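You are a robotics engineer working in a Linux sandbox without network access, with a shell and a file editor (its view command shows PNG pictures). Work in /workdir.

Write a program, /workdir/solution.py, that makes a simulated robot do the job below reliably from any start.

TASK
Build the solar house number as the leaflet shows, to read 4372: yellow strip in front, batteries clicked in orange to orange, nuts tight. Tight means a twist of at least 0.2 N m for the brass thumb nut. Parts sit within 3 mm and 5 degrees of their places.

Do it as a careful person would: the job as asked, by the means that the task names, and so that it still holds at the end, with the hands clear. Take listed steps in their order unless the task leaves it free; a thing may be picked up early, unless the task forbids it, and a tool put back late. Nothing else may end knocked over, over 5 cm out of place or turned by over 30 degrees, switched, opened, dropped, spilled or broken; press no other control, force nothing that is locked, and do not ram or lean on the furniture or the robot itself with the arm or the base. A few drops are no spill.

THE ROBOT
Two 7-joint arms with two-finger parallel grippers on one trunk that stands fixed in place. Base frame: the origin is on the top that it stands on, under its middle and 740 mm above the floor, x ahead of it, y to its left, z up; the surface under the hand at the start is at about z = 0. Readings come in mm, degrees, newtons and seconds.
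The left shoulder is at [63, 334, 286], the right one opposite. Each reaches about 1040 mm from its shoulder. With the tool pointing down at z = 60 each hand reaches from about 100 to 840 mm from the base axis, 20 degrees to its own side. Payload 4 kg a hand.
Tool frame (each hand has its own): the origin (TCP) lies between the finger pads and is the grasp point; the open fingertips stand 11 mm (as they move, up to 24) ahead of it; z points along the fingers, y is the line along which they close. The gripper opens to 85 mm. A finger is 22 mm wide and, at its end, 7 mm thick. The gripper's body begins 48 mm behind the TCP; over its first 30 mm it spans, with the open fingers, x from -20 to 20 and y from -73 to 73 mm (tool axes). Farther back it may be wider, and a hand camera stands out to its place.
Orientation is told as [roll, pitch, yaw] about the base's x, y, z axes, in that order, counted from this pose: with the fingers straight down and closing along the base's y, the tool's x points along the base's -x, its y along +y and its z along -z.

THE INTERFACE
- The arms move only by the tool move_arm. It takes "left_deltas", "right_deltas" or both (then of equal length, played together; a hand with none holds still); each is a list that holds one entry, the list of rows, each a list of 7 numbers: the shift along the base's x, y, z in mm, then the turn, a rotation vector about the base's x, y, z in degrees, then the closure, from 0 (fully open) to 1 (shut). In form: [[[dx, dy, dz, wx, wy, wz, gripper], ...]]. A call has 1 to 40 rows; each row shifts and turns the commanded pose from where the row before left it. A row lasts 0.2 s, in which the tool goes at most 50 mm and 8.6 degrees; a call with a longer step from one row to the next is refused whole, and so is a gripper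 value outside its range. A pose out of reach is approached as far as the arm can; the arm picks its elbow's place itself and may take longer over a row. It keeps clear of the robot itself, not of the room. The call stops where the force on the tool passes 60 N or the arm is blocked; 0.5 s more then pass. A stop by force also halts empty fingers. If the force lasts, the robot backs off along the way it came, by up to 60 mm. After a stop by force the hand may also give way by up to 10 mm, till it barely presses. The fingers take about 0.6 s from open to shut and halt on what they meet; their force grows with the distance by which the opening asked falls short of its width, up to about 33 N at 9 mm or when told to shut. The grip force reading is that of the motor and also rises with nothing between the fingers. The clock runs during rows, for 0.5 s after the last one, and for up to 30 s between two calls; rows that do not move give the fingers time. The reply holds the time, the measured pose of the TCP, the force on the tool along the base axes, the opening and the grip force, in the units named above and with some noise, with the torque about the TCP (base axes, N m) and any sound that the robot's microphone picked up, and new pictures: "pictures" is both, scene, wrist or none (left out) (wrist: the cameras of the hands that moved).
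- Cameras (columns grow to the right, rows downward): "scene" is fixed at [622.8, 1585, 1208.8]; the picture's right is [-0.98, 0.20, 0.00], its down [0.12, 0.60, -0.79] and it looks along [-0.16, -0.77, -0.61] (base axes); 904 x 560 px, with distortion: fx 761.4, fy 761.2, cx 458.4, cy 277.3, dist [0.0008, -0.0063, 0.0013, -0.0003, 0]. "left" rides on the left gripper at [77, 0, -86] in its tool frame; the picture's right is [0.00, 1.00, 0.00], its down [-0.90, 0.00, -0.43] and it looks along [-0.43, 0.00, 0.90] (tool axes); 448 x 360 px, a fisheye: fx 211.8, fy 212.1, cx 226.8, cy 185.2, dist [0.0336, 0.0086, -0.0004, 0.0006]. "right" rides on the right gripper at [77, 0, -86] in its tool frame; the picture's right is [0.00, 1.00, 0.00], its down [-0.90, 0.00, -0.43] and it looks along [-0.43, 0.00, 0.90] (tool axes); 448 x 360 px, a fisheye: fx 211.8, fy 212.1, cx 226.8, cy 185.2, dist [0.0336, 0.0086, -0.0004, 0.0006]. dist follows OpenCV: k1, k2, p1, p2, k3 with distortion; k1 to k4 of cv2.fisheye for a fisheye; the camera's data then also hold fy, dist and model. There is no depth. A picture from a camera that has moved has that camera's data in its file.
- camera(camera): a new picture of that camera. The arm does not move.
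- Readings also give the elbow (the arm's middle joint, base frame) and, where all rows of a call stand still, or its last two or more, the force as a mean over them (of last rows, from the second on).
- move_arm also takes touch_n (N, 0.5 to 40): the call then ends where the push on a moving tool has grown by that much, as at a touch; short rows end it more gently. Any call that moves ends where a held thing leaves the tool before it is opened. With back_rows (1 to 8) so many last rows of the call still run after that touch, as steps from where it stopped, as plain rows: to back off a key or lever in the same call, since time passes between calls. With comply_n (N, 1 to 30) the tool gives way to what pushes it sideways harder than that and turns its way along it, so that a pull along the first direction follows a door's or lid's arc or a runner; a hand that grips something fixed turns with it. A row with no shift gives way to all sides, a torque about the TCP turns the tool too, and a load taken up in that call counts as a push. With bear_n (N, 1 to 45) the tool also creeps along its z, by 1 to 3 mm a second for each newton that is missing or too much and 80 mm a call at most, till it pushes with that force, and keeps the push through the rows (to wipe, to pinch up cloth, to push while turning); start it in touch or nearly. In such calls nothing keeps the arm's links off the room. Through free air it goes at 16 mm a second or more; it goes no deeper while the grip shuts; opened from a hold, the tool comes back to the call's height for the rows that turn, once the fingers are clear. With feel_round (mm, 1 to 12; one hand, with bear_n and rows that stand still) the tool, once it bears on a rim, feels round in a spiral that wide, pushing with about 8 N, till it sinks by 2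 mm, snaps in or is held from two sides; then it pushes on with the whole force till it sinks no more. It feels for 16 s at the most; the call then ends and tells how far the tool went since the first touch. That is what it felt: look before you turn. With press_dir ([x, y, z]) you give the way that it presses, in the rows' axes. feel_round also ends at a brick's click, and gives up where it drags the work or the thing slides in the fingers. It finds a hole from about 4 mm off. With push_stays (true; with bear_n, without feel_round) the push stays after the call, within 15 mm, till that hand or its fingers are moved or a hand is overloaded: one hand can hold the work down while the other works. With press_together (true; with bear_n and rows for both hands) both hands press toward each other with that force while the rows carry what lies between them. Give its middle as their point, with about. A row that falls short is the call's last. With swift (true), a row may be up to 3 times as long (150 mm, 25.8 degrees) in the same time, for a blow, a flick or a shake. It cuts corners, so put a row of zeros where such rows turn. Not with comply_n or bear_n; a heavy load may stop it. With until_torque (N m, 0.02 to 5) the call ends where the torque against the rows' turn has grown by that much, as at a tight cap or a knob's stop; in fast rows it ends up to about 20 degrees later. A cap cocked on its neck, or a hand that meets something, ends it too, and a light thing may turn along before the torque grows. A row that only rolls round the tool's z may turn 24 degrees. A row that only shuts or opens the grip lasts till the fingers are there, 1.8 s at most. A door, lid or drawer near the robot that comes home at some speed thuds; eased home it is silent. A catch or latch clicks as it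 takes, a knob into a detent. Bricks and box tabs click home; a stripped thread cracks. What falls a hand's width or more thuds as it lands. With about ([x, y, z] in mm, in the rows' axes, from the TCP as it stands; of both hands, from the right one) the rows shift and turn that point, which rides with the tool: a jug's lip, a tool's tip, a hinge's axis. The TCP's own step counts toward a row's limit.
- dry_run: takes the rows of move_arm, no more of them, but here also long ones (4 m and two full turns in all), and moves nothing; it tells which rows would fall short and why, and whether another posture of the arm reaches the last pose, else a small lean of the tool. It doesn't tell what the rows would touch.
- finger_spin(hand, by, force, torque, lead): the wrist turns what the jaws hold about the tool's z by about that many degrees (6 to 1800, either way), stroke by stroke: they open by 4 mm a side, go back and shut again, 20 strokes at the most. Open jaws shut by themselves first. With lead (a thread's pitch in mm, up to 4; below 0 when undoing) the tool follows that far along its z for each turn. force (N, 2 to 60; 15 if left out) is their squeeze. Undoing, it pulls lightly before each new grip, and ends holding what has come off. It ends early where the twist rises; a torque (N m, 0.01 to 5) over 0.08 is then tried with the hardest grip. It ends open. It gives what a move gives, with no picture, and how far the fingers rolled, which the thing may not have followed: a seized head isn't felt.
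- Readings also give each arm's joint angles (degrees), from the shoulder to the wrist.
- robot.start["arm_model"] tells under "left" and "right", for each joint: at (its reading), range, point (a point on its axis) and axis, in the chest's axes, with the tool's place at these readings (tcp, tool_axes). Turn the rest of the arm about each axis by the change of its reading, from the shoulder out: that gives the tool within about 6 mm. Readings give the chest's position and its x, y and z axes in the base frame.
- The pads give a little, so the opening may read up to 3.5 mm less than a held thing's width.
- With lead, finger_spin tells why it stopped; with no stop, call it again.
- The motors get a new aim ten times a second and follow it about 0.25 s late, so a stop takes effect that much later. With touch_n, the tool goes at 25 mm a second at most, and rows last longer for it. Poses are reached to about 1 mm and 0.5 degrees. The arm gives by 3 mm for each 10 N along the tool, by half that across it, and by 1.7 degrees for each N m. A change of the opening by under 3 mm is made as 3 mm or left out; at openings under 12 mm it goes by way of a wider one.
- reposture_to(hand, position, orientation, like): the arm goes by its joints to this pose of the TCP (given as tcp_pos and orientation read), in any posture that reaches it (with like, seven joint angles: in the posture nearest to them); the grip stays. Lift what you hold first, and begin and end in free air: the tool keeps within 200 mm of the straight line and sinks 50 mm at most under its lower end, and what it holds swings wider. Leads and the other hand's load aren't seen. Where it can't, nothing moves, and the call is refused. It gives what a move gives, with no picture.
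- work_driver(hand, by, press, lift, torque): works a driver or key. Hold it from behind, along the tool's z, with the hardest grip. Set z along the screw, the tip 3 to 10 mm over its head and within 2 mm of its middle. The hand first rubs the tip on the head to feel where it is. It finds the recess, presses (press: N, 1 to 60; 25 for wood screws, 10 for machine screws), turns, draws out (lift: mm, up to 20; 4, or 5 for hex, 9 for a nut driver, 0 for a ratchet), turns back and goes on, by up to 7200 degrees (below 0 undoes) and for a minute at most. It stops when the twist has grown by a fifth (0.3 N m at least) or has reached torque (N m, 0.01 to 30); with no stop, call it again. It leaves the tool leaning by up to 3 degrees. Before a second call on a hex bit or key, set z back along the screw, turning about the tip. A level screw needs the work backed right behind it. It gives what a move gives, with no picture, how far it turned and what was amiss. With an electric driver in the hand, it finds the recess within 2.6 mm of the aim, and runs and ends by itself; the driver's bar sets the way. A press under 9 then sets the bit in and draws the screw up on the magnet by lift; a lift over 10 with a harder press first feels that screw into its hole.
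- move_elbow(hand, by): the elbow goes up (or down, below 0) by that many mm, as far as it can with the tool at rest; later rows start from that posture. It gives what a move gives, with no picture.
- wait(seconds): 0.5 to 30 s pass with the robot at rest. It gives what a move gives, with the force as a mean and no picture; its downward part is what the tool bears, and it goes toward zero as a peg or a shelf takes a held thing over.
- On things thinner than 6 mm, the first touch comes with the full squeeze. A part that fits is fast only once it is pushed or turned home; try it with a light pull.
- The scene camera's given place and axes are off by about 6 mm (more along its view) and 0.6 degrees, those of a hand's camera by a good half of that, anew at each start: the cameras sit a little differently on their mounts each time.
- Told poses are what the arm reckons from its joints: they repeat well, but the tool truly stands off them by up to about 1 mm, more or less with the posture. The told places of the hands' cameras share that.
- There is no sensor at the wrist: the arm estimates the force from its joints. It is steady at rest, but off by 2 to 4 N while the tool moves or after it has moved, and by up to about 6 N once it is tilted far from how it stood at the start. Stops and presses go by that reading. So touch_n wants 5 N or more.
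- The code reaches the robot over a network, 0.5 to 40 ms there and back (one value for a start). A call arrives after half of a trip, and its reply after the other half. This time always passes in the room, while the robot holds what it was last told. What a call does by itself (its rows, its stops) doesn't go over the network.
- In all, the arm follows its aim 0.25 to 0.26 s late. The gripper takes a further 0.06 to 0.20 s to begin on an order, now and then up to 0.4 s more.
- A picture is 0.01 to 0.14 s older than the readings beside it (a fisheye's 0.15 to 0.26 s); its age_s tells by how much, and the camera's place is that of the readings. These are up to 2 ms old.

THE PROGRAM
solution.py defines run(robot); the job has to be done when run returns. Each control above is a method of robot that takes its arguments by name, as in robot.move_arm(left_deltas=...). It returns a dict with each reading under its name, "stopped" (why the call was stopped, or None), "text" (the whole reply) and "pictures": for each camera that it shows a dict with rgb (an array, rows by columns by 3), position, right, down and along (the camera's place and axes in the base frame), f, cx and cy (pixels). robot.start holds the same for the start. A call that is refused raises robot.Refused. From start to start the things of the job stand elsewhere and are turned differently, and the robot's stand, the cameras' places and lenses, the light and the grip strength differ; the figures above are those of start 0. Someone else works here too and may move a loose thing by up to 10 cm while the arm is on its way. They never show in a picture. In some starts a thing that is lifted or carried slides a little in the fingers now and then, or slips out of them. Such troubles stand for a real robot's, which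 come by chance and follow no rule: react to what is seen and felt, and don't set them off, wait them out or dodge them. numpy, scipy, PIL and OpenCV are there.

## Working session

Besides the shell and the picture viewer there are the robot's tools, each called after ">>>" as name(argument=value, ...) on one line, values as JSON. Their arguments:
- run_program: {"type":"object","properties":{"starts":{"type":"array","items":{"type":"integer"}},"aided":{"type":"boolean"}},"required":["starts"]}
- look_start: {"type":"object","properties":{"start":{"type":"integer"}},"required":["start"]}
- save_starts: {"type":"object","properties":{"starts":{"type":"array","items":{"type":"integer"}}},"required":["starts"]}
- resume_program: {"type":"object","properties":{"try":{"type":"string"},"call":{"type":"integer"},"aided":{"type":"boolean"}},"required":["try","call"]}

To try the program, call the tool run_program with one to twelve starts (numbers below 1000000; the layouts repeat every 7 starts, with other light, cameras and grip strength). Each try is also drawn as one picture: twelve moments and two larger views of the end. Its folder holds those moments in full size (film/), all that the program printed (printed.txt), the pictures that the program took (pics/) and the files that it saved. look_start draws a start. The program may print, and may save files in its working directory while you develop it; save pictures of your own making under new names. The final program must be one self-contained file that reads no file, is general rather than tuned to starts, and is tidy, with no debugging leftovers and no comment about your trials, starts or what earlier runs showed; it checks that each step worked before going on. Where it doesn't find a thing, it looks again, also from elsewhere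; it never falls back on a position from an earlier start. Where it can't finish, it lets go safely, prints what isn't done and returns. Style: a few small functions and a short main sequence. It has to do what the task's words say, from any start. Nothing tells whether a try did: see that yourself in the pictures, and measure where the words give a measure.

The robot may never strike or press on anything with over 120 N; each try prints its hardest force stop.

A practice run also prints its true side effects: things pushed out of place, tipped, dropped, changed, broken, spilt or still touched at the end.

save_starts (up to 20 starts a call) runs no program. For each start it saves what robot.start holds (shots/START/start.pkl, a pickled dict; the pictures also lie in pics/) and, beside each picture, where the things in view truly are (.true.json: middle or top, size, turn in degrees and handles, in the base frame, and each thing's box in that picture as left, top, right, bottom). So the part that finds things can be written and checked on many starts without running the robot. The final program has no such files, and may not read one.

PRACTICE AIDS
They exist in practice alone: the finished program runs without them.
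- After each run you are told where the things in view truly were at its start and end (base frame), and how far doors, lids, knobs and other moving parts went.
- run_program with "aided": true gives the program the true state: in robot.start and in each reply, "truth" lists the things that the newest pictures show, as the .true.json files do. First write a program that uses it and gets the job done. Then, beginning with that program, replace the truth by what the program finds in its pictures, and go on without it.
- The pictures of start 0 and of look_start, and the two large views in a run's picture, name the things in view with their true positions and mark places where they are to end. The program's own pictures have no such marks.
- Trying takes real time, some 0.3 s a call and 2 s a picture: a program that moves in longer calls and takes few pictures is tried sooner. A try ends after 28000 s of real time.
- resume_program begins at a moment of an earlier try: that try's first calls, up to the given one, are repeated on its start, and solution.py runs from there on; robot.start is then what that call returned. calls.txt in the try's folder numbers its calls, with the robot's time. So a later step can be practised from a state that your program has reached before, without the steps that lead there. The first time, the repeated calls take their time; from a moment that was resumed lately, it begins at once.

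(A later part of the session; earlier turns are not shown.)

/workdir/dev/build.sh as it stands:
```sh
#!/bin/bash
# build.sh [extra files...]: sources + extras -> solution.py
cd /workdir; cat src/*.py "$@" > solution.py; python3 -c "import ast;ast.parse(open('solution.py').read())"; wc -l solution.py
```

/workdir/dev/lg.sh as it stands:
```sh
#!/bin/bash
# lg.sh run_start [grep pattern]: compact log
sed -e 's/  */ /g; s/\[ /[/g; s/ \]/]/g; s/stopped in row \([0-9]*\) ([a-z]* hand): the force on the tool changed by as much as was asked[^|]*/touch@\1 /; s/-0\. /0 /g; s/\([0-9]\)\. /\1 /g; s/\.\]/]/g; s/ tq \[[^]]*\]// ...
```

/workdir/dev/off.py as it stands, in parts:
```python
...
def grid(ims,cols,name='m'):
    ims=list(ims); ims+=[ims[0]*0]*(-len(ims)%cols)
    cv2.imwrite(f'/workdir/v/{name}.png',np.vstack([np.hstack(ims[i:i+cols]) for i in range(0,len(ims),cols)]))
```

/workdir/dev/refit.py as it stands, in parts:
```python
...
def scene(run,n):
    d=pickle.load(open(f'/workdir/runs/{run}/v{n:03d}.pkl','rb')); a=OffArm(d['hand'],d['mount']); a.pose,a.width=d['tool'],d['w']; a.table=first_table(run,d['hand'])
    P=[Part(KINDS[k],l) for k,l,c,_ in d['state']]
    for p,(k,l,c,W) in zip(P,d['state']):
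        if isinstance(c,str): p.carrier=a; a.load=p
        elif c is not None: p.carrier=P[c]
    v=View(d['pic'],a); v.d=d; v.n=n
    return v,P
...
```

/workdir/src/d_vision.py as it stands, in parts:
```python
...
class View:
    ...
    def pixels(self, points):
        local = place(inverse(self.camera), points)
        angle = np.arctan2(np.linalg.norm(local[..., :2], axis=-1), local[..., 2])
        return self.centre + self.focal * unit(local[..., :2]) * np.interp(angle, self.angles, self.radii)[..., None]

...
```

```bash
cd /workdir; dev/lg.sh 036_start66 "." 200; cat runs/036_start66/printed.txt
```

```text
[0 t0] X7 start [('lamp rail', [300.0, 295.0, 117.0], -89.0, 0), ('solar light battery', [300.0, 361.0, 128.0], -88.0, 9)]
[0 t293] X7 model [299.83 361.61 123.67] -88.14797742593595 [300.8 365.4 160.8]
[7 t301] fit v1 rail 0.97 d[-0.5 0 5.3 0 0 -0.2] err [-0.7 1.4 -0] yaw 0.7 tilt 0
[7 t301] X7 lift 9.285108525929786
[8 t303] reply right [300 359.5 149.8] f [-3.7, -0.4, 1.3] w 13.6 | touch@9 | 
[8 t303] touch 9 height 0.20 aside before [-0.2 0.1] after [0.3 0.2] f [-3.7 -0.4 1.3]
[9 t304] X7 taken [('lamp rail', [300.0, 295.0, 117.0], -89.0, 0), ('solar light battery', [300.0, 361.0, 128.0], -88.0, 9)]
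[9 t304] X7 load False
[15 t312] reply right [300 367.5 160] f [-3.8, -0.3, 3.3] w 0.0 | touch@15 | 
[16 t316] reply right [300 368 156.5] f [-2.9, -1.2, 4.6] w 0.0 | touch@15 | heard: snap
[16 t316] touch 38 height 0.20 aside before [-1.17 0.46] after [0.33 0.86] f [-2.9 -1.2 4.6]
[20 t320] X7 end [('lamp rail', [301.0, 295.0, 117.0], -89.0, 0), ('solar light battery', [300.0, 361.0, 124.0], -89.0, 0)]
[21 t320] route right [69 62 -3 25 -1 84 22] -> [-110 9 0 74 0 97 0] c 30 vias 1 cpu 0.5
```

```bash
cd /workdir; cp -r src /tmp/src_v27; dev/build.sh dev/hooks.py; python3 -m pyflakes solution.py 2>/dev/null | head
```

```text
1741 solution.py
```

>>> run_program(starts=[65,68,70,71,72,73,74,75,76,77,78,79])

```text
start 65: the program ran to its end; ended at 1699 s after 587 calls; force stops 0; side effects: none; picture: runs/037_start65/film.png
truly, at the start (base frame, mm): house number frame middle [250.0, 48.0, 65.0], turned -72.0 degrees; number four tile middle [337.0, 372.0, 53.0], turned -91.0 degrees; number three tile middle [226.0, 336.0, 53.0], turned -91.0 degrees; number seven tile middle [338.0, 452.0, 53.0], turned -91.0 degrees; number two tile middle [228.0, 492.0, 53.0], turned -91.0 degrees; lamp rail middle [108.0, 58.0, 11.0], turned -92.0 degrees; solar panel hood middle [278.0, -310.0, 12.0], turned -87.0 degrees; solar light battery middle [0.0, -156.0, 13.0], turned 19.0 degrees; solar light battery middle [14.0, -196.0, 13.0], turned -161.0 degrees; solar light battery middle [28.0, -235.0, 13.0], turned 19.0 degrees; brass thumb nut middle [124.0, -264.0, 8.0], turned -116.0 degrees; brass thumb nut middle [6.0, -393.0, 8.0], turned -109.0 degrees; leaflet middle [531.0, 50.0, 133.0], turned -88.0 degrees; number five tile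 middle [227.0, 414.0, 53.0], turned -91.0 degrees; grooved tile rack middle [283.0, 413.0, 11.0], turned -91.0 degrees
truly, at the end (base frame, mm): house number frame middle [250.0, 48.0, 65.0], turned -72.0 degrees; number four tile middle [217.0, 145.0, 59.0], turned -71.0 degrees; number three tile middle [239.0, 80.0, 59.0], turned -71.0 degrees; number seven tile middle [261.0, 15.0, 59.0], turned -72.0 degrees; number two tile middle [282.0, -49.0, 59.0], turned -72.0 degrees; lamp rail middle [250.0, 49.0, 117.0], turned -72.0 degrees; solar panel hood middle [250.0, 48.0, 129.0], turned -72.0 degrees; brass thumb nut middle [203.0, 190.0, 131.0], turned 9.0 degrees; brass thumb nut middle [298.0, -95.0, 131.0], turned -73.0 degrees

start 68: the program ran to its end; ended at 964 s after 352 calls; force stops 0; side effects: none; picture: runs/037_start68/film.png
truly, at the start (base frame, mm): house number frame middle [340.0, 297.0, 65.0], turned -103.0 degrees; number four tile middle [224.0, 618.0, 53.0], turned -61.0 degrees; number three tile middle [147.0, 531.0, 53.0], turned -61.0 degrees; number seven tile middle [185.0, 687.0, 53.0], turned -61.0 degrees; number two tile middle [71.0, 667.0, 53.0], turned -61.0 degrees; lamp rail middle [200.0, 294.0, 11.0], turned -96.0 degrees; solar panel hood middle [314.0, -109.0, 12.0], turned -85.0 degrees; solar light battery middle [143.0, 68.0, 13.0], turned -15.0 degrees; solar light battery middle [132.0, 28.0, 13.0], turned 165.0 degrees; solar light battery middle [121.0, -13.0, 13.0], turned -15.0 degrees; brass thumb nut middle [174.0, -103.0, 8.0], turned -109.0 degrees; brass thumb nut middle [242.0, -108.0, 8.0], turned -98.0 degrees; leaflet middle [622.0, 347.0, 133.0], turned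 -93.0 degrees; grooved tile rack middle [157.0, 626.0, 11.0], turned -61.0 degrees; number five tile middle [109.0, 599.0, 53.0], turned -61.0 degrees; cell rest middle [132.0, 28.0, 4.0], turned -105.0 degrees
truly, at the end (base frame, mm): house number frame middle [340.0, 297.0, 65.0], turned -103.0 degrees; number four tile middle [363.0, 397.0, 59.0], turned -103.0 degrees; number three tile middle [347.0, 331.0, 59.0], turned -104.0 degrees; number seven tile middle [332.0, 263.0, 59.0], turned -103.0 degrees; number two tile middle [316.0, 197.0, 59.0], turned -103.0 degrees; lamp rail middle [339.0, 297.0, 117.0], turned -103.0 degrees; solar panel hood middle [340.0, 296.0, 129.0], turned -103.0 degrees; brass thumb nut middle [305.0, 151.0, 131.0], turned 163.0 degrees; brass thumb nut middle [374.0, 443.0, 131.0], turned -8.0 degrees; number five tile middle [109.0, 599.0, 53.0], turned -61.0 degrees

start 70: the program ran to its end; ended at 884 s after 343 calls; force stops 0; side effects: none; picture: runs/037_start70/film.png
truly, at the start (base frame, mm): house number frame middle [395.0, 189.0, 65.0], turned -132.0 degrees; number four tile middle [659.0, 382.0, 53.0], turned -119.0 degrees; number three tile middle [545.0, 403.0, 53.0], turned -119.0 degrees; number seven tile middle [699.0, 452.0, 53.0], turned -119.0 degrees; number two tile middle [622.0, 539.0, 53.0], turned -119.0 degrees; lamp rail middle [260.0, 303.0, 11.0], turned -137.0 degrees; solar panel hood middle [186.0, -129.0, 12.0], turned -129.0 degrees; solar light battery middle [166.0, 15.0, 13.0], turned -55.0 degrees; solar light battery middle [132.0, -10.0, 13.0], turned 125.0 degrees; solar light battery middle [97.0, -34.0, 13.0], turned -55.0 degrees;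 brass thumb nut middle [50.0, 100.0, 8.0], turned -116.0 degrees; brass thumb nut middle [33.0, -153.0, 8.0], turned -134.0 degrees; number five tile middle [583.0, 471.0, 53.0], turned -119.0 degrees; leaflet middle [581.0, 19.0, 133.0], turned -134.0 degrees; grooved tile rack middle [632.0, 444.0, 11.0], turned -119.0 degrees; cell rest middle [132.0, -10.0, 4.0], turned -145.0 degrees
truly, at the end (base frame, mm): house number frame middle [395.0, 189.0, 65.0], turned -132.0 degrees; number four tile middle [463.0, 265.0, 59.0], turned -132.0 degrees; number three tile middle [418.0, 215.0, 59.0], turned -132.0 degrees; number seven tile middle [371.0, 164.0, 59.0], turned -132.0 degrees; number two tile middle [326.0, 114.0, 59.0], turned -133.0 degrees; lamp rail middle [393.0, 189.0, 117.0], turned -133.0 degrees; solar panel hood middle [394.0, 189.0, 129.0], turned -132.0 degrees; brass thumb nut middle [294.0, 78.0, 131.0], turned 83.0 degrees; brass thumb nut middle [496.0, 300.0, 131.0], turned -79.0 degrees; wall plug box middle [219.0, -431.0, 20.0], turned -128.0 degrees

start 71: the program ran to its end; ended at 1089 s after 376 calls; force stops 0; side effects: none; picture: runs/037_start71/film.png
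truly, at the start (base frame, mm): house number frame middle [365.0, 244.0, 65.0], turned -134.0 degrees; number four tile middle [468.0, 540.0, 53.0], turned -150.0 degrees; number three tile middle [381.0, 617.0, 53.0], turned -150.0 degrees; number seven tile middle [538.0, 580.0, 53.0], turned -150.0 degrees; number two tile middle [516.0, 695.0, 53.0], turned -150.0 degrees; lamp rail middle [262.0, 361.0, 11.0], turned -128.0 degrees; solar panel hood middle [126.0, -31.0, 12.0], turned -144.0 degrees; solar light battery middle [135.0, 179.0, 13.0], turned -33.0 degrees; solar light battery middle [113.0, 144.0, 13.0], turned 147.0 degrees; solar light battery middle [90.0, 109.0, 13.0], turned -33.0 degrees; brass thumb nut middle [1.0, 106.0, 8.0], turned -107.0 degrees; brass thumb nut middle [-91.0, 75.0, 8.0], turned -109.0 degrees; number five tile middle [448.0, 656.0, 53.0], turned -150.0 degrees; grooved tile rack middle [476.0, 608.0, 11.0], turned -150.0 degrees; leaflet middle [579.0, 106.0, 133.0], turned -114.0 degrees; cell rest middle [113.0, 144.0, 4.0], turned -123.0 degrees
truly, at the end (base frame, mm): house number frame middle [365.0, 244.0, 65.0], turned -134.0 degrees; number four tile middle [436.0, 318.0, 59.0], turned -134.0 degrees; number three tile middle [388.0, 269.0, 59.0], turned -134.0 degrees; number seven tile middle [341.0, 219.0, 59.0], turned -134.0 degrees; number two tile middle [293.0, 171.0, 59.0], turned -134.0 degrees; lamp rail middle [365.0, 246.0, 117.0], turned -133.0 degrees; solar panel hood middle [365.0, 245.0, 129.0], turned -133.0 degrees; brass thumb nut middle [468.0, 353.0, 131.0], turned -167.0 degrees; brass thumb nut middle [261.0, 136.0, 131.0], turned 80.0 degrees; wall plug box middle [219.0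, -361.0, 20.0], turned -128.0 degrees

start 72: the program ran to its end; ended at 1472 s after 529 calls; force stops 0; side effects: none; picture: runs/037_start72/film.png
truly, at the start (base frame, mm): house number frame middle [250.0, 48.0, 65.0], turned -72.0 degrees; number four tile middle [337.0, 372.0, 53.0], turned -91.0 degrees; number three tile middle [226.0, 336.0, 53.0], turned -91.0 degrees; number seven tile middle [338.0, 452.0, 53.0], turned -91.0 degrees; number two tile middle [228.0, 492.0, 53.0], turned -91.0 degrees; lamp rail middle [108.0, 58.0, 11.0], turned -92.0 degrees; solar panel hood middle [278.0, -310.0, 12.0], turned -87.0 degrees; solar light battery middle [0.0, -156.0, 13.0], turned 19.0 degrees; solar light battery middle [14.0, -196.0, 13.0], turned -161.0 degrees; solar light battery middle [28.0, -235.0, 13.0], turned 19.0 degrees; brass thumb nut middle [124.0, -264.0, 8.0], turned -116.0 degrees; brass thumb nut middle [6.0, -393.0, 8.0], turned -109.0 degrees; leaflet middle [531.0, 50.0, 133.0], turned -88.0 degrees; number five tile middle [227.0, 414.0, 53.0], turned -91.0 degrees; grooved tile rack middle [283.0, 413.0, 11.0], turned -91.0 degrees; wall plug box middle [560.0, -500.0, 20.0], turned -83.0 degrees
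truly, at the end (base frame, mm): house number frame middle [250.0, 48.0, 65.0], turned -72.0 degrees; number four tile middle [218.0, 144.0, 59.0], turned -72.0 degrees; number three tile middle [238.0, 80.0, 59.0], turned -72.0 degrees; number seven tile middle [261.0, 15.0, 59.0], turned -72.0 degrees; number two tile middle [282.0, -49.0, 59.0], turned -72.0 degrees; lamp rail middle [249.0, 46.0, 117.0], turned -72.0 degrees; solar panel hood middle [249.0, 48.0, 129.0], turned -72.0 degrees; brass thumb nut middle [297.0, -95.0, 131.0], turned 21.0 degrees

start 73: the program ran to its end; ended at 1590 s after 577 calls; force stops 0; side effects: none; picture: runs/037_start73/film.png
truly, at the start (base frame, mm): house number frame middle [301.0, 294.0, 65.0], turned -89.0 degrees; number four tile middle [314.0, 611.0, 53.0], turned -105.0 degrees; number three tile middle [198.0, 604.0, 53.0], turned -105.0 degrees; number seven tile middle [335.0, 688.0, 53.0], turned -105.0 degrees; number two tile middle [239.0, 754.0, 53.0], turned -105.0 degrees; lamp rail middle [176.0, 300.0, 11.0], turned -97.0 degrees; solar panel hood middle [349.0, -108.0, 12.0], turned -108.0 degrees; solar light battery middle [112.0, 78.0, 13.0], turned 33.0 degrees; solar light battery middle [135.0, 42.0, 13.0], turned -147.0 degrees; solar light battery middle [158.0, 7.0, 13.0], turned 33.0 degrees; brass thumb nut middle [140.0, -104.0, 8.0], turned -104.0 degrees; brass thumb nut middle [225.0, -186.0, 8.0], turned -69.0 degrees; leaflet middle [545.0, 413.0, 133.0], turned -107.0 degrees; grooved tile rack middle [272.0, 664.0, 11.0], turned -105.0 degrees; number five tile middle [219.0, 679.0, 53.0], turned -105.0 degrees; cell rest middle [135.0, 42.0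, 4.0], turned -57.0 degrees
truly, at the end (base frame, mm): house number frame middle [301.0, 294.0, 65.0], turned -89.0 degrees; number four tile middle [297.0, 396.0, 59.0], turned -89.0 degrees; number three tile middle [300.0, 327.0, 59.0], turned -89.0 degrees; number seven tile middle [301.0, 260.0, 59.0], turned -89.0 degrees; number two tile middle [303.0, 192.0, 59.0], turned -88.0 degrees; lamp rail middle [299.0, 295.0, 117.0], turned -89.0 degrees; solar panel hood middle [302.0, 294.0, 129.0], turned -89.0 degrees; brass thumb nut middle [304.0, 144.0, 131.0], turned 118.0 degrees; brass thumb nut middle [297.0, 444.0, 131.0], turned -177.0 degrees

start 74: the program ran to its end; ended at 1100 s after 422 calls; force stops 0; side effects: none; picture: runs/037_start74/film.png
truly, at the start (base frame, mm): house number frame middle [258.0, -32.0, 65.0], turned -83.0 degrees; number four tile middle [340.0, 306.0, 53.0], turned -64.0 degrees; number three tile middle [258.0, 224.0, 53.0], turned -64.0 degrees; number seven tile middle [304.0, 378.0, 53.0], turned -64.0 degrees; number two tile middle [189.0, 363.0, 53.0], turned -64.0 degrees; lamp rail middle [122.0, -38.0, 11.0], turned -102.0 degrees; solar panel hood middle [363.0, -407.0, 12.0], turned -113.0 degrees; solar light battery middle [185.0, -269.0, 13.0], turned -12.0 degrees; solar light battery middle [176.0, -310.0, 13.0], turned 168.0 degrees; solar light battery middle [168.0, -351.0, 13.0], turned -12.0 degrees; brass thumb nut middle [109.0, -456.0, 8.0], turned -107.0 degrees; brass thumb nut middle [208.0, -479.0, 8.0], turned -67.0 degrees; leaflet middle [526.0, -11.0, 133.0], turned -95.0 degrees; cell rest middle [176.0, -310.0, 4.0], turned -102.0 degrees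; wall plug box middle [610.0, -600.0, 20.0], turned -83.0 degrees
truly, at the end (base frame, mm): house number frame middle [258.0, -32.0, 65.0], turned -83.0 degrees; number four tile middle [245.0, 70.0, 59.0], turned -83.0 degrees; number three tile middle [254.0, 2.0, 59.0], turned -83.0 degrees; number seven tile middle [262.0, -65.0, 59.0], turned -84.0 degrees; lamp rail middle [257.0, -33.0, 117.0], turned -83.0 degrees; solar panel hood middle [257.0, -33.0, 129.0], turned -83.0 degrees; solar light battery middle [250.0, 33.0, 124.0], turned -83.0 degrees; solar light battery middle [258.0, -33.0, 124.0], turned -83.0 degrees; brass thumb nut middle [240.0, 117.0, 131.0], turned -88.0 degrees

start 75: the program ran to its end; ended at 1112 s after 425 calls; force stops 0; side effects: none; picture: runs/037_start75/film.png
truly, at the start (base frame, mm): house number frame middle [340.0, 297.0, 65.0], turned -103.0 degrees; number four tile middle [224.0, 618.0, 53.0], turned -61.0 degrees; number three tile middle [147.0, 531.0, 53.0], turned -61.0 degrees; number seven tile middle [185.0, 687.0, 53.0], turned -61.0 degrees; number two tile middle [71.0, 667.0, 53.0], turned -61.0 degrees; lamp rail middle [200.0, 294.0, 11.0], turned -96.0 degrees; solar panel hood middle [314.0, -109.0, 12.0], turned -85.0 degrees; solar light battery middle [143.0, 68.0, 13.0], turned -15.0 degrees; solar light battery middle [132.0, 28.0, 13.0], turned 165.0 degrees; solar light battery middle [121.0, -13.0, 13.0], turned -15.0 degrees; brass thumb nut middle [174.0, -103.0, 8.0], turned -109.0 degrees; brass thumb nut middle [242.0, -108.0, 8.0], turned -98.0 degrees; number five tile middle [109.0, 599.0, 53.0], turned -61.0 degrees; cell rest middle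 [132.0, 28.0, 4.0], turned -105.0 degrees; grooved tile rack middle [157.0, 626.0, 11.0], turned -61.0 degrees; leaflet middle [622.0, 347.0, 133.0], turned -93.0 degrees
truly, at the end (base frame, mm): house number frame middle [339.0, 297.0, 65.0], turned -104.0 degrees; number four tile middle [362.0, 396.0, 59.0], turned -103.0 degrees; number three tile middle [346.0, 331.0, 59.0], turned -104.0 degrees; number seven tile middle [331.0, 264.0, 59.0], turned -104.0 degrees; number two tile middle [315.0, 198.0, 59.0], turned -104.0 degrees; lamp rail middle [337.0, 298.0, 117.0], turned -104.0 degrees; solar panel hood middle [338.0, 296.0, 129.0], turned -104.0 degrees; brass thumb nut middle [304.0, 151.0, 131.0], turned -125.0 degrees; brass thumb nut middle [374.0, 443.0, 131.0], turned -13.0 degrees; number five tile middle [108.0, 599.0, 53.0], turned -61.0 degrees

start 76: the program ran to its end; ended at 1066 s after 456 calls; force stops 0; side effects: none; picture: runs/037_start76/film.png
truly, at the start (base frame, mm): house number frame middle [340.0, 304.0, 65.0], turned -95.0 degrees; number four tile middle [257.0, 585.0, 53.0], turned -89.0 degrees; number three tile middle [148.0, 544.0, 53.0], turned -89.0 degrees; number seven tile middle [255.0, 665.0, 53.0], turned -89.0 degrees; number two tile middle [144.0, 700.0, 53.0], turned -89.0 degrees; lamp rail middle [195.0, 316.0, 11.0], turned -73.0 degrees; solar panel hood middle [379.0, -105.0, 12.0], turned -78.0 degrees; solar light battery middle [113.0, 73.0, 13.0], turned 9.0 degrees; solar light battery middle [120.0, 32.0, 13.0], turned -171.0 degrees; solar light battery middle [126.0, -10.0, 13.0], turned 9.0 degrees; brass thumb nut middle [262.0, -87.0, 8.0], turned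 -66.0 degrees; brass thumb nut middle [150.0, -129.0, 8.0], turned -104.0 degrees; leaflet middle [618.0, 450.0, 133.0], turned -82.0 degrees; grooved tile rack middle [201.0, 623.0, 11.0], turned -89.0 degrees; number five tile middle [146.0, 622.0, 53.0], turned -89.0 degrees; cell rest middle [120.0, 32.0, 4.0], turned -81.0 degrees
truly, at the end (base frame, mm): house number frame middle [340.0, 304.0, 65.0], turned -95.0 degrees; number four tile middle [348.0, 407.0, 59.0], turned -94.0 degrees; number three tile middle [342.0, 338.0, 59.0], turned -95.0 degrees; number seven tile middle [337.0, 270.0, 59.0], turned -95.0 degrees; number two tile middle [331.0, 203.0, 59.0], turned -95.0 degrees; lamp rail middle [340.0, 306.0, 117.0], turned -95.0 degrees; solar panel hood middle [341.0, 305.0, 129.0], turned -94.0 degrees; brass thumb nut middle [328.0, 155.0, 131.0], turned -147.0 degrees; number five tile middle [146.0, 622.0, 53.0], turned -89.0 degrees

start 77: the program ran to its end; ended at 812 s after 316 calls; force stops 0; side effects: none; picture: runs/037_start77/film.png
truly, at the start (base frame, mm): house number frame middle [395.0, 189.0, 65.0], turned -132.0 degrees; number four tile middle [659.0, 382.0, 53.0], turned -119.0 degrees; number three tile middle [545.0, 403.0, 53.0], turned -119.0 degrees; number seven tile middle [699.0, 452.0, 53.0], turned -119.0 degrees; number two tile middle [622.0, 539.0, 53.0], turned -119.0 degrees; lamp rail middle [260.0, 303.0, 11.0], turned -137.0 degrees; solar panel hood middle [186.0, -129.0, 12.0], turned -129.0 degrees; solar light battery middle [166.0, 15.0, 13.0], turned -55.0 degrees; solar light battery middle [132.0, -10.0, 13.0], turned 125.0 degrees; solar light battery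 middle [97.0, -34.0, 13.0], turned -55.0 degrees; brass thumb nut middle [50.0, 100.0, 8.0], turned -116.0 degrees; brass thumb nut middle [33.0, -153.0, 8.0], turned -134.0 degrees; leaflet middle [581.0, 19.0, 133.0], turned -134.0 degrees; number five tile middle [583.0, 471.0, 53.0], turned -119.0 degrees; grooved tile rack middle [632.0, 444.0, 11.0], turned -119.0 degrees; cell rest middle [132.0, -10.0, 4.0], turned -145.0 degrees
truly, at the end (base frame, mm): house number frame middle [395.0, 189.0, 65.0], turned -132.0 degrees; number four tile middle [464.0, 265.0, 59.0], turned -132.0 degrees; number three tile middle [418.0, 215.0, 59.0], turned -133.0 degrees; number seven tile middle [371.0, 165.0, 59.0], turned -132.0 degrees; number two tile middle [326.0, 114.0, 59.0], turned -133.0 degrees; lamp rail middle [394.0, 192.0, 117.0], turned -132.0 degrees; solar panel hood middle [393.0, 189.0, 129.0], turned -132.0 degrees; brass thumb nut middle [294.0, 78.0, 131.0], turned 38.0 degrees; brass thumb nut middle [496.0, 300.0, 131.0], turned -75.0 degrees; wall plug box middle [219.0, -431.0, 20.0], turned -128.0 degrees

start 78: the program ran to its end; ended at 672 s after 343 calls; force stops 0; side effects: none; picture: runs/037_start78/film.png
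truly, at the start (base frame, mm): house number frame middle [365.0, 244.0, 65.0], turned -134.0 degrees; number four tile middle [468.0, 540.0, 53.0], turned -150.0 degrees; number three tile middle [381.0, 617.0, 53.0], turned -150.0 degrees; number seven tile middle [538.0, 580.0, 53.0], turned -150.0 degrees; number two tile middle [516.0, 695.0, 53.0], turned -150.0 degrees; lamp rail middle [262.0, 361.0, 11.0], turned -128.0 degrees; solar panel hood middle [126.0, -31.0, 12.0], turned -144.0 degrees; solar light battery middle [135.0, 179.0, 13.0], turned -33.0 degrees; solar light battery middle [113.0, 144.0, 13.0], turned 147.0 degrees; solar light battery middle [90.0, 109.0, 13.0], turned -33.0 degrees; brass thumb nut middle [1.0, 106.0, 8.0], turned -107.0 degrees; brass thumb nut middle [-91.0, 75.0, 8.0], turned -109.0 degrees; number five tile middle [448.0, 656.0, 53.0], turned -150.0 degrees; leaflet middle [579.0, 106.0, 133.0], turned -114.0 degrees; grooved tile rack middle [476.0, 608.0, 11.0], turned -150.0 degrees; cell rest middle [113.0, 144.0, 4.0], turned -123.0 degrees
truly, at the end (base frame, mm): house number frame middle [366.0, 244.0, 65.0], turned -134.0 degrees; number four tile middle [436.0, 318.0, 59.0], turned -133.0 degrees; number three tile middle [389.0, 268.0, 59.0], turned -133.0 degrees; number seven tile middle [342.0, 219.0, 59.0], turned -133.0 degrees; number two tile middle [295.0, 170.0, 59.0], turned -134.0 degrees; lamp rail middle [364.0, 244.0, 117.0], turned -134.0 degrees; solar panel hood middle [366.0, 244.0, 129.0], turned -134.0 degrees; brass thumb nut middle [459.0, 344.0, 131.0], turned -71.0 degrees; brass thumb nut middle [-91.0, 75.0, 8.0], turned -109.0 degrees; wall plug box middle [219.0, -361.0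, 20.0], turned -128.0 degrees
Not done: nut 1, nut 2 (the nut is out of reach)

start 79: the program ran to its end; ended at 1647 s after 587 calls; force stops 0; side effects: none; picture: runs/037_start79/film.png
truly, at the start (base frame, mm): house number frame middle [250.0, 48.0, 65.0], turned -72.0 degrees; number four tile middle [337.0, 372.0, 53.0], turned -91.0 degrees; number three tile middle [226.0, 336.0, 53.0], turned -91.0 degrees; number seven tile middle [338.0, 452.0, 53.0], turned -91.0 degrees; number two tile middle [228.0, 492.0, 53.0], turned -91.0 degrees; lamp rail middle [108.0, 58.0, 11.0], turned -92.0 degrees; solar panel hood middle [278.0, -310.0, 12.0], turned -87.0 degrees; solar light battery middle [0.0, -156.0, 13.0], turned 19.0 degrees; solar light battery middle [14.0, -196.0, 13.0], turned -161.0 degrees; solar light battery middle [28.0, -235.0, 13.0], turned 19.0 degrees; brass thumb nut middle [124.0, -264.0, 8.0], turned -116.0 degrees; brass thumb nut middle [6.0, -393.0, 8.0], turned -109.0 degrees; leaflet middle [531.0, 50.0, 133.0], turned -88.0 degrees; number five tile middle [227.0, 414.0, 53.0], turned -91.0 degrees; grooved tile rack middle [283.0, 413.0, 11.0], turned -91.0 degrees
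truly, at the end (base frame, mm): house number frame middle [250.0, 48.0, 65.0], turned -71.0 degrees; number three tile middle [239.0, 79.0, 59.0], turned -71.0 degrees; number seven tile middle [261.0, 15.0, 59.0], turned -72.0 degrees; number two tile middle [283.0, -50.0, 59.0], turned -71.0 degrees; lamp rail middle [249.0, 49.0, 117.0], turned -71.0 degrees; solar panel hood middle [250.0, 48.0, 129.0], turned -72.0 degrees; brass thumb nut middle [298.0, -95.0, 131.0], turned 30.0 degrees
```

```bash
cd /workdir; for s in 65 68 70 71 72 73 74 75 76 77 78 79; do echo "--- $s: snaps $(grep -c snap runs/037_start$s/log.txt) tight $(grep -c 'torque asked' runs/037_start$s/log.txt) $(dev/lg.sh 037_start$s 'touch (38|8) ' | sed -E 's/.*touch ([0-9]+) height ([-0-9.]+).*/\1:\2/' | tr '\n' ' ')"; dev/lg.sh 037_start$s "SETBACK|REFUSED|thud" 150; done
```

```text
--- 65: snaps 3 tight 2 38:-0.93 38:-1.22 8:-0.26 38:-0.97 8:-1.20 8:-0.64 8:-7.51 8:0.06 
[469 t1236] reply right [295.3 -419.5 244.5] f [-3.1, 2.9, 1.9] w 0.0 | stopped (right hand): the held thing left the tool; the commanded pose is now 
[469 t1236] SETBACK the nut slipped out of the fingers
[527 t1421] reply right [330 -490.2 206.4] f [-1.4, 3.1, 0.8] w 0.0 | stopped (right hand): the held thing left the tool; the commanded pose is now th
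[527 t1421] SETBACK the nut slipped out of the fingers
--- 68: snaps 3 tight 2 38:-0.75 38:-1.01 38:-1.02 8:-0.64 8:-0.64 
--- 70: snaps 3 tight 2 38:-0.52 38:-0.71 38:0.18 8:-0.34 8:-0.44 
[114 t199] SETBACK the rail is no longer where it was
--- 71: snaps 3 tight 2 38:-0.19 38:-0.45 38:-0.57 8:-0.40 8:-0.74 8:-0.20 8:-0.25 
--- 72: snaps 3 tight 2 38:-1.13 38:-1.04 8:-0.36 38:-0.92 8:-0.20 8:-0.34 8:-0.08 8:-0.44 
--- 73: snaps 3 tight 2 38:-0.32 38:-0.10 38:-0.47 8:-8.30 8:0.24 8:-0.54 8:-11.03 8:-0.73 8:-0.55 
[260 t497] SETBACK the hood slipped out of the fingers
[312 t599] reply left [343.1 -21.4 264.7] f [0.2, -0.4, -0.2] w 0.0 | stopped (left hand): the held thing left the tool; the commanded pose is now the
[312 t599] SETBACK the nut slipped out of the fingers
[352 t719] reply left [225 -185.4 199.2] f [-0.7, 1.1, -1.2] w 0.0 | stopped in row 5 (left hand): the held thing left the tool; the commanded pose is
[352 t719] SETBACK the nut slipped out of the fingers
--- 74: snaps 3 tight 2 38:-0.77 38:-0.93 38:-0.39 8:0.10 8:-0.34 8:-0.10 8:-0.64 
[276 t491] SETBACK the hood slipped out of the fingers
--- 75: snaps 3 tight 2 8:0.44 38:-0.13 38:-0.33 38:-0.05 8:-0.54 8:-0.44 
[121 t254] SETBACK the tile slipped out of the fingers
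[142 t300] SETBACK the tile slipped out of the fingers
--- 76: snaps 3 tight 2 38:4.40 38:4.80 38:2.02 38:7.53 38:4.84 38:4.77 38:4.47 38:1.87 38:7.27 38:4.88 38:-0.38 38:-0.94 38:-0.76 8:-0.44 8:-0.55 
[205 t377] SETBACK the battery did not click in
[254 t450] SETBACK the battery slipped out of the fingers
--- 77: snaps 3 tight 2 38:-0.25 38:-0.51 38:-0.37 8:-0.55 8:-0.04 
--- 78: snaps 3 tight 0 38:6.24 38:5.20 38:2.39 38:0.01 38:-0.04 38:-0.54 38:-0.19 8:-0.30 
[328 t614] SETBACK the nut slipped out of the fingers
--- 79: snaps 3 tight 2 38:-0.48 38:-1.05 8:-0.06 38:-0.86 8:0.30 8:-0.64 8:-0.42 8:-0.24 
[146 t293] SETBACK the arm was held up
[147 t294] SETBACK the rail slipped out of the fingers
[495 t1288] reply right [26.5 -478 196.8] f [-0.8, 0.0, 1.0] w 0.0 | stopped (right hand): the held thing left the tool; the commanded pose is now the
[495 t1288] SETBACK the nut slipped out of the fingers
```

```bash
cd /workdir; dev/lg.sh 037_start78 "." 260 | grep -v route | awk '/===== nut 1/{p=1} p' | head -70
```

```text
[292 t524] ===== nut 1
[292 t524] pick nut right lean 0 [97 24 0 97 0 59 -13]
[296 t557] fit v57 nut 0.90 d[-1 -0.7 0 0 0 0] 
[298 t559] fit v58 nut 0.90 d[0 -0.2 0 0 0 0] 
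[303 t570] nutmove [] [231.7 45.5 56.5] q7 -45 f [-2.2 0.4 -2.8] [-0.1, -0.32, -0.06]
[304 t570] nutmove [] [231.7 45.5 56.3] q7 -45 f [-2.2 0.3 -2.8] [-0.07, -0.33, -0.08]
[305 t571] nutmove [] [231.6 43.8 55] q7 -45 f [-2 0.2 -3.9] [-0.06, -0.31, -0.06]
[306 t574] reply right [231.7 44.7 30.4] f [-2.0, 0.5, -2.8] w 25.1 | touch@11 | 
[306 t574] nutmove ['touch_n'] [231.7 44.7 30.4] q7 -45 f [-2 0.5 -2.8] [-0.14, -0.29, 0.01]
[306 t574] touch 8 height -0.30 aside before [0.05 -0.99] after [0.15 -0.09] f [-2 0.5 -2.8]
[308 t577] pick nut left lean 0 [59 11 0 116 0 53 -79]
[314 t595] fit v59 nut 0.71 d[-0.1 -0.1 0 0 0 0] 
[316 t597] fit v60 nut 0.70 d[0.1 -0.3 0 0 0 0] 
[322 t608] fit v61 nut 0.76 d[2.3 0.1 0 0 0 0] 
[322 t608] SLID [2.3 0.1 0 0 0 0] 
[322 t608] fit v61 frame 0.88 d[1.4 -1.7 0 0 0 -0.1] ; rail 0.60 d[-0.1 -0.9 -0.1 0 0 0.2] ; hood 0.89 d[0.4 -1.2 -0.3 0 0 -0.1] 
[325 t611] fit v62 nut 0.81 d[-0.1 -0.1 0 0 0 0] 
[325 t611] fit v62 frame 0.83 d[0.3 0.1 0 0 0 0.1] ; rail 0.39 d[-0.2 -0.6 -0.1 0 0 0.2] ; hood 0.89 d[0.3 -0.6 -0.2 0 0 -0] 
[328 t614] reply left [471.7 350.4 166.6] f [-1.4, -0.8, -1.2] w 0.0 | touch@3 | 
[328 t614] SETBACK the nut slipped out of the fingers
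[340 t636] spot nut [63, 64, 65, 66] [([-89.0, 76.0, 8.0], -126, 0, None, ''), ([459.0, 344.0, 131.0], 147, 0, None, 'new')] cpu 25
[340 t636] truth []
```

```bash
cd /workdir; cat dev/fake.py | head -60; cat > /tmp/a.py <<'E'
import sys; sys.path.insert(0,'/workdir/dev'); from refit import *
ims=[]
for n in (61,62,63,64,65,66):
    v,P=scene('037_start78',n)
    c=v.pixels(np.array([462,347,131.])).astype(int); c=np.clip(c,60,[388,300]); im=np.uint8(np.clip(v.image[:,:,::-1],0,255))
    ims.append(cv2.resize(np.ascontiguousarray(im[c[1]-60:c[1]+60,c[0]-60:c[0]+60]),None,fx=4,fy=4,interpolation=cv2.INTER_CUBIC))
grid(ims,3)
E
OMP_NUM_THREADS=1 python3 /tmp/a.py
```

```text
"""Kinematic stand-in for the robot (no physics, blank pictures) for offline tests of planning."""
import pickle, json, numpy as np
class Fake:
    class Refused(Exception): pass
    def __init__(s, G, start):
        s.G = G; s.start = pickle.load(open(f'/workdir/shots/{start}/start.pkl', 'rb'))
        s.start['truth'] = s.truth = json.load(open(f'/workdir/shots/{start}/pics/000_scene.true.json'))['things']
        s.ch = {h: G['Chain'](s.start['arm_model'][h], s.start['chest position']) for h in G['HANDS']}
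        s.q = {h: np.array(s.start[h + '_joint angles']) for h in G['HANDS']}; s.w = {h: 85. for h in G['HANDS']}; s.t = 0; s.hold = {}
    def reply(s, pics=False):
        G = s.G; r = dict(stopped=None, text='', time_s=s.t, pictures=s.start['pictures'])
        for h in s.q:
            T = s.ch[h].frames([s.q[h]])[2][0]
            r.update({h + '_tcp_pos': T[:3, 3].tolist(), h + '_orientation': G['Rotation'].from_matrix((T @ G['TOOL_DOWN'])[:3, :3]).as_euler('xyz', degrees=True).tolist(),
                      h + '_joint angles': s.q[h].tolist(), h + '_grip_width': s.w[h], h + '_ft_force': [0, 0, 0], h + '_ft_torque': [0, 0, 0]})
        return r
    def move_arm(s, left_deltas=None, right_deltas=None, **k):
        h, rows = ('left', left_deltas[0]) if left_deltas else ('right', right_deltas[0]); T = s.ch[h].frames([s.q[h]])[2][0]; Ts = [T]
        assert len(rows) <= 40
        for r in rows: T = s.G['advance'](T, np.array(r[:6])); Ts.append(T)
        p, ok = s.ch[h].follow(s.q[h][None], Ts)
        if not ok[0] and s.t > 3: print('FAKE: move falls short', h, s.q[h].round(), p[0, -1].round())
        s.q[h] = p[0, -1]
        s.w[h] = max(85 * (1 - rows[-1][6]), s.hold.get(h, 0)); s.t += .2 * len(rows) + .5; return s.reply()
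    def reposture_to(s, hand, position, orientation, like):
        s.t += np.abs(s.q[hand] - like).max() / 20 + .5; s.q[hand] = np.array(like); return s.reply()
```

View /workdir/v/m.png

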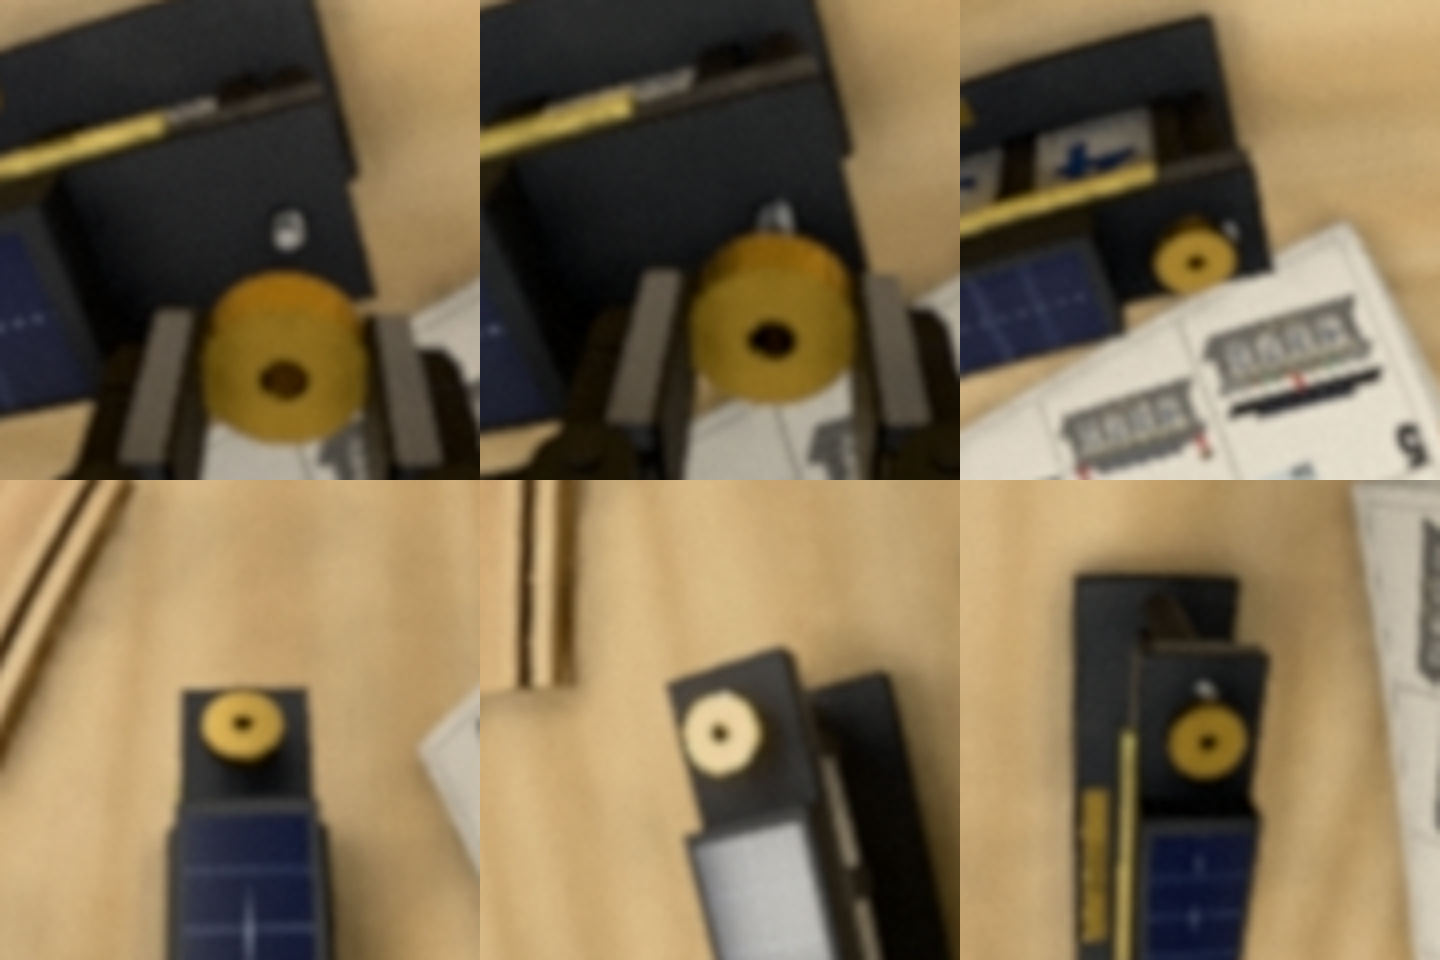

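```bash
cd /workdir; dev/lg.sh 037_start76 "." 230 | grep -v route | awk '/===== battery 1/{p=1} /===== battery 2/{p=0} p' | grep -v "touch@" | head -60
```

```text
[147 t282] ===== battery 1
[147 t282] pick battery right lean 20 [69 26 0 97 -19 68 129]
[151 t293] fit v37 battery 0.96 d[-0.9 0.1 0 0 0 0.7] 
[153 t295] fit v38 battery 0.97 d[0.4 0.2 0 0 0 -0.6] 
[160 t308] fit v39 battery 0.71 d[-0.3 0 0 0 0 0] 
[160 t308] fit v39 frame 0.88 d[0.4 0.9 0 0 0 -0.1] ; rail 0.94 d[0.5 0.3 0 0 0 -0.1] 
[163 t311] fit v40 battery 0.46 d[0.1 0 0 0 0 -0] 
[163 t311] SLID [-1.5 -0.1 1.8 0 -0.7 0] 
[163 t311] fit v40 frame 0.89 d[-0.5 0.3 0 0 0 -0] ; rail 0.93 d[0.1 0.2 -0.1 0 0 -0.1] 
[167 t318] touch 9 height 1.63 aside before [0.11 0.17] after [0.01 -0.23] f [-0.7 -0.8 0.5]
[173 t328] touch 38 height 4.40 aside before [0.1 -0.02] after [1.2 -0.72] f [-1 -2.6 2.8]
[179 t338] touch 38 height 4.80 aside before [-0.41 0.65] after [0.59 -0.45] f [-1.2 -2.8 2.8]
[185 t349] touch 38 height 2.02 aside before [-0.29 -0.11] after [0.51 -0.11] f [-1.1 -2.7 2.8]
[191 t359] touch 38 height 7.53 aside before [-0.37 0.94] after [0.43 -0.56] f [0.5 -2.8 2.8]
[197 t369] touch 38 height 4.84 aside before [0.34 -0.33] after [0.54 0.07] f [-2.3 -3.8 2.9]
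[205 t377] fit v42 rail 0.96 d[0.1 0 -4 0 0 -0] 
[205 t377] SETBACK the battery did not click in
[208 t380] fit v43 battery 0.57 d[-1.7 0 0 0 0 0] 
[208 t380] SLID [-1.7 0 0 0 0 0] 
[208 t380] fit v43 frame 0.89 d[-0.1 0.1 0 0 0 -0.1] ; rail 0.97 d[-0.1 -0.1 -0.1 0 0 -0] 
[211 t383] fit v44 battery 0.75 d[0 0 0 0 0 -0] 
[211 t383] fit v44 frame 0.89 d[0 -0.1 0 0 0 0] ; rail 0.92 d[0.1 -0.2 0 0 0 0] 
[216 t390] touch 9 height 2.50 aside before [-0.88 -0.54] after [0.12 -0.94] f [-1.4 -0.9 2.5]
[222 t400] touch 38 height 4.77 aside before [-0.6 -0.31] after [0.8 -0.31] f [-0.9 -2.6 2]
[228 t411] touch 38 height 4.47 aside before [0.01 -0.35] after [0.01 -0.55] f [-1.1 -2 2.4]
[234 t422] touch 38 height 1.87 aside before [0.2 -0.2] after [0.3 -0.6] f [-1 -2.7 3.7]
[240 t432] touch 38 height 7.27 aside before [-0.2 -0.05] after [0.1 -0.55] f [-1.1 -2.8 2.6]
[246 t442] touch 38 height 4.88 aside before [0 0.58] after [0.8 0.08] f [-1.4 -3.3 2.6]
[254 t450] reply right [346.4 367.4 162.9] f [-0.5, -0.7, 1.2] w 0.0 | stopped in row 1 (right hand): the held thing left the tool; the commanded pose is now the measured one | 
[254 t450] SETBACK the battery slipped out of the fingers
[272 t489] spot battery [46, 47, 48, 49] [([120.0, 32.0, 13.0], -171, 0, None, ''), ([128.0, -10.0, 13.0], 9, 0, None, ''), ([346.0, 371.0, 130.0], -97, 11, None, 'new')] cpu 7
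[272 t489] truth []
[272 t489] pick battery left lean 0 [-8 6 0 122 0 52 -75]
[275 t502] fit v50 battery 0.71 d[0.3 -0.1 0 0 0 -1.7] 
[277 t503] fit v51 battery 0.69 d[-0.1 -0.4 0 0 0 0.3] 
[282 t510] fit v52 battery 0.91 d[0.5 -0.2 0 0 0.1 0] 
[282 t510] fit v52 frame 0.74 d[-0.7 0 0 0 0 0] ; rail 0.94 d[-0.3 -0.1 0.1 0 0 0] 
[285 t512] fit v53 battery 0.79 d[0.1 0 0 0 0 0] 
[285 t512] fit v53 frame 0.80 d[0.1 -0.4 0 0 0 0] ; rail 0.93 d[-0.5 0 -0.2 0 0 0] 
[289 t518] touch 9 height 1.42 aside before [0.01 0.55] after [-0.09 0.05] f [1.4 -0.9 0.4]
[294 t524] touch 38 height -0.38 aside before [-0.64 -0.52] after [0.76 -0.02] f [1.9 0.1 3.4]
```

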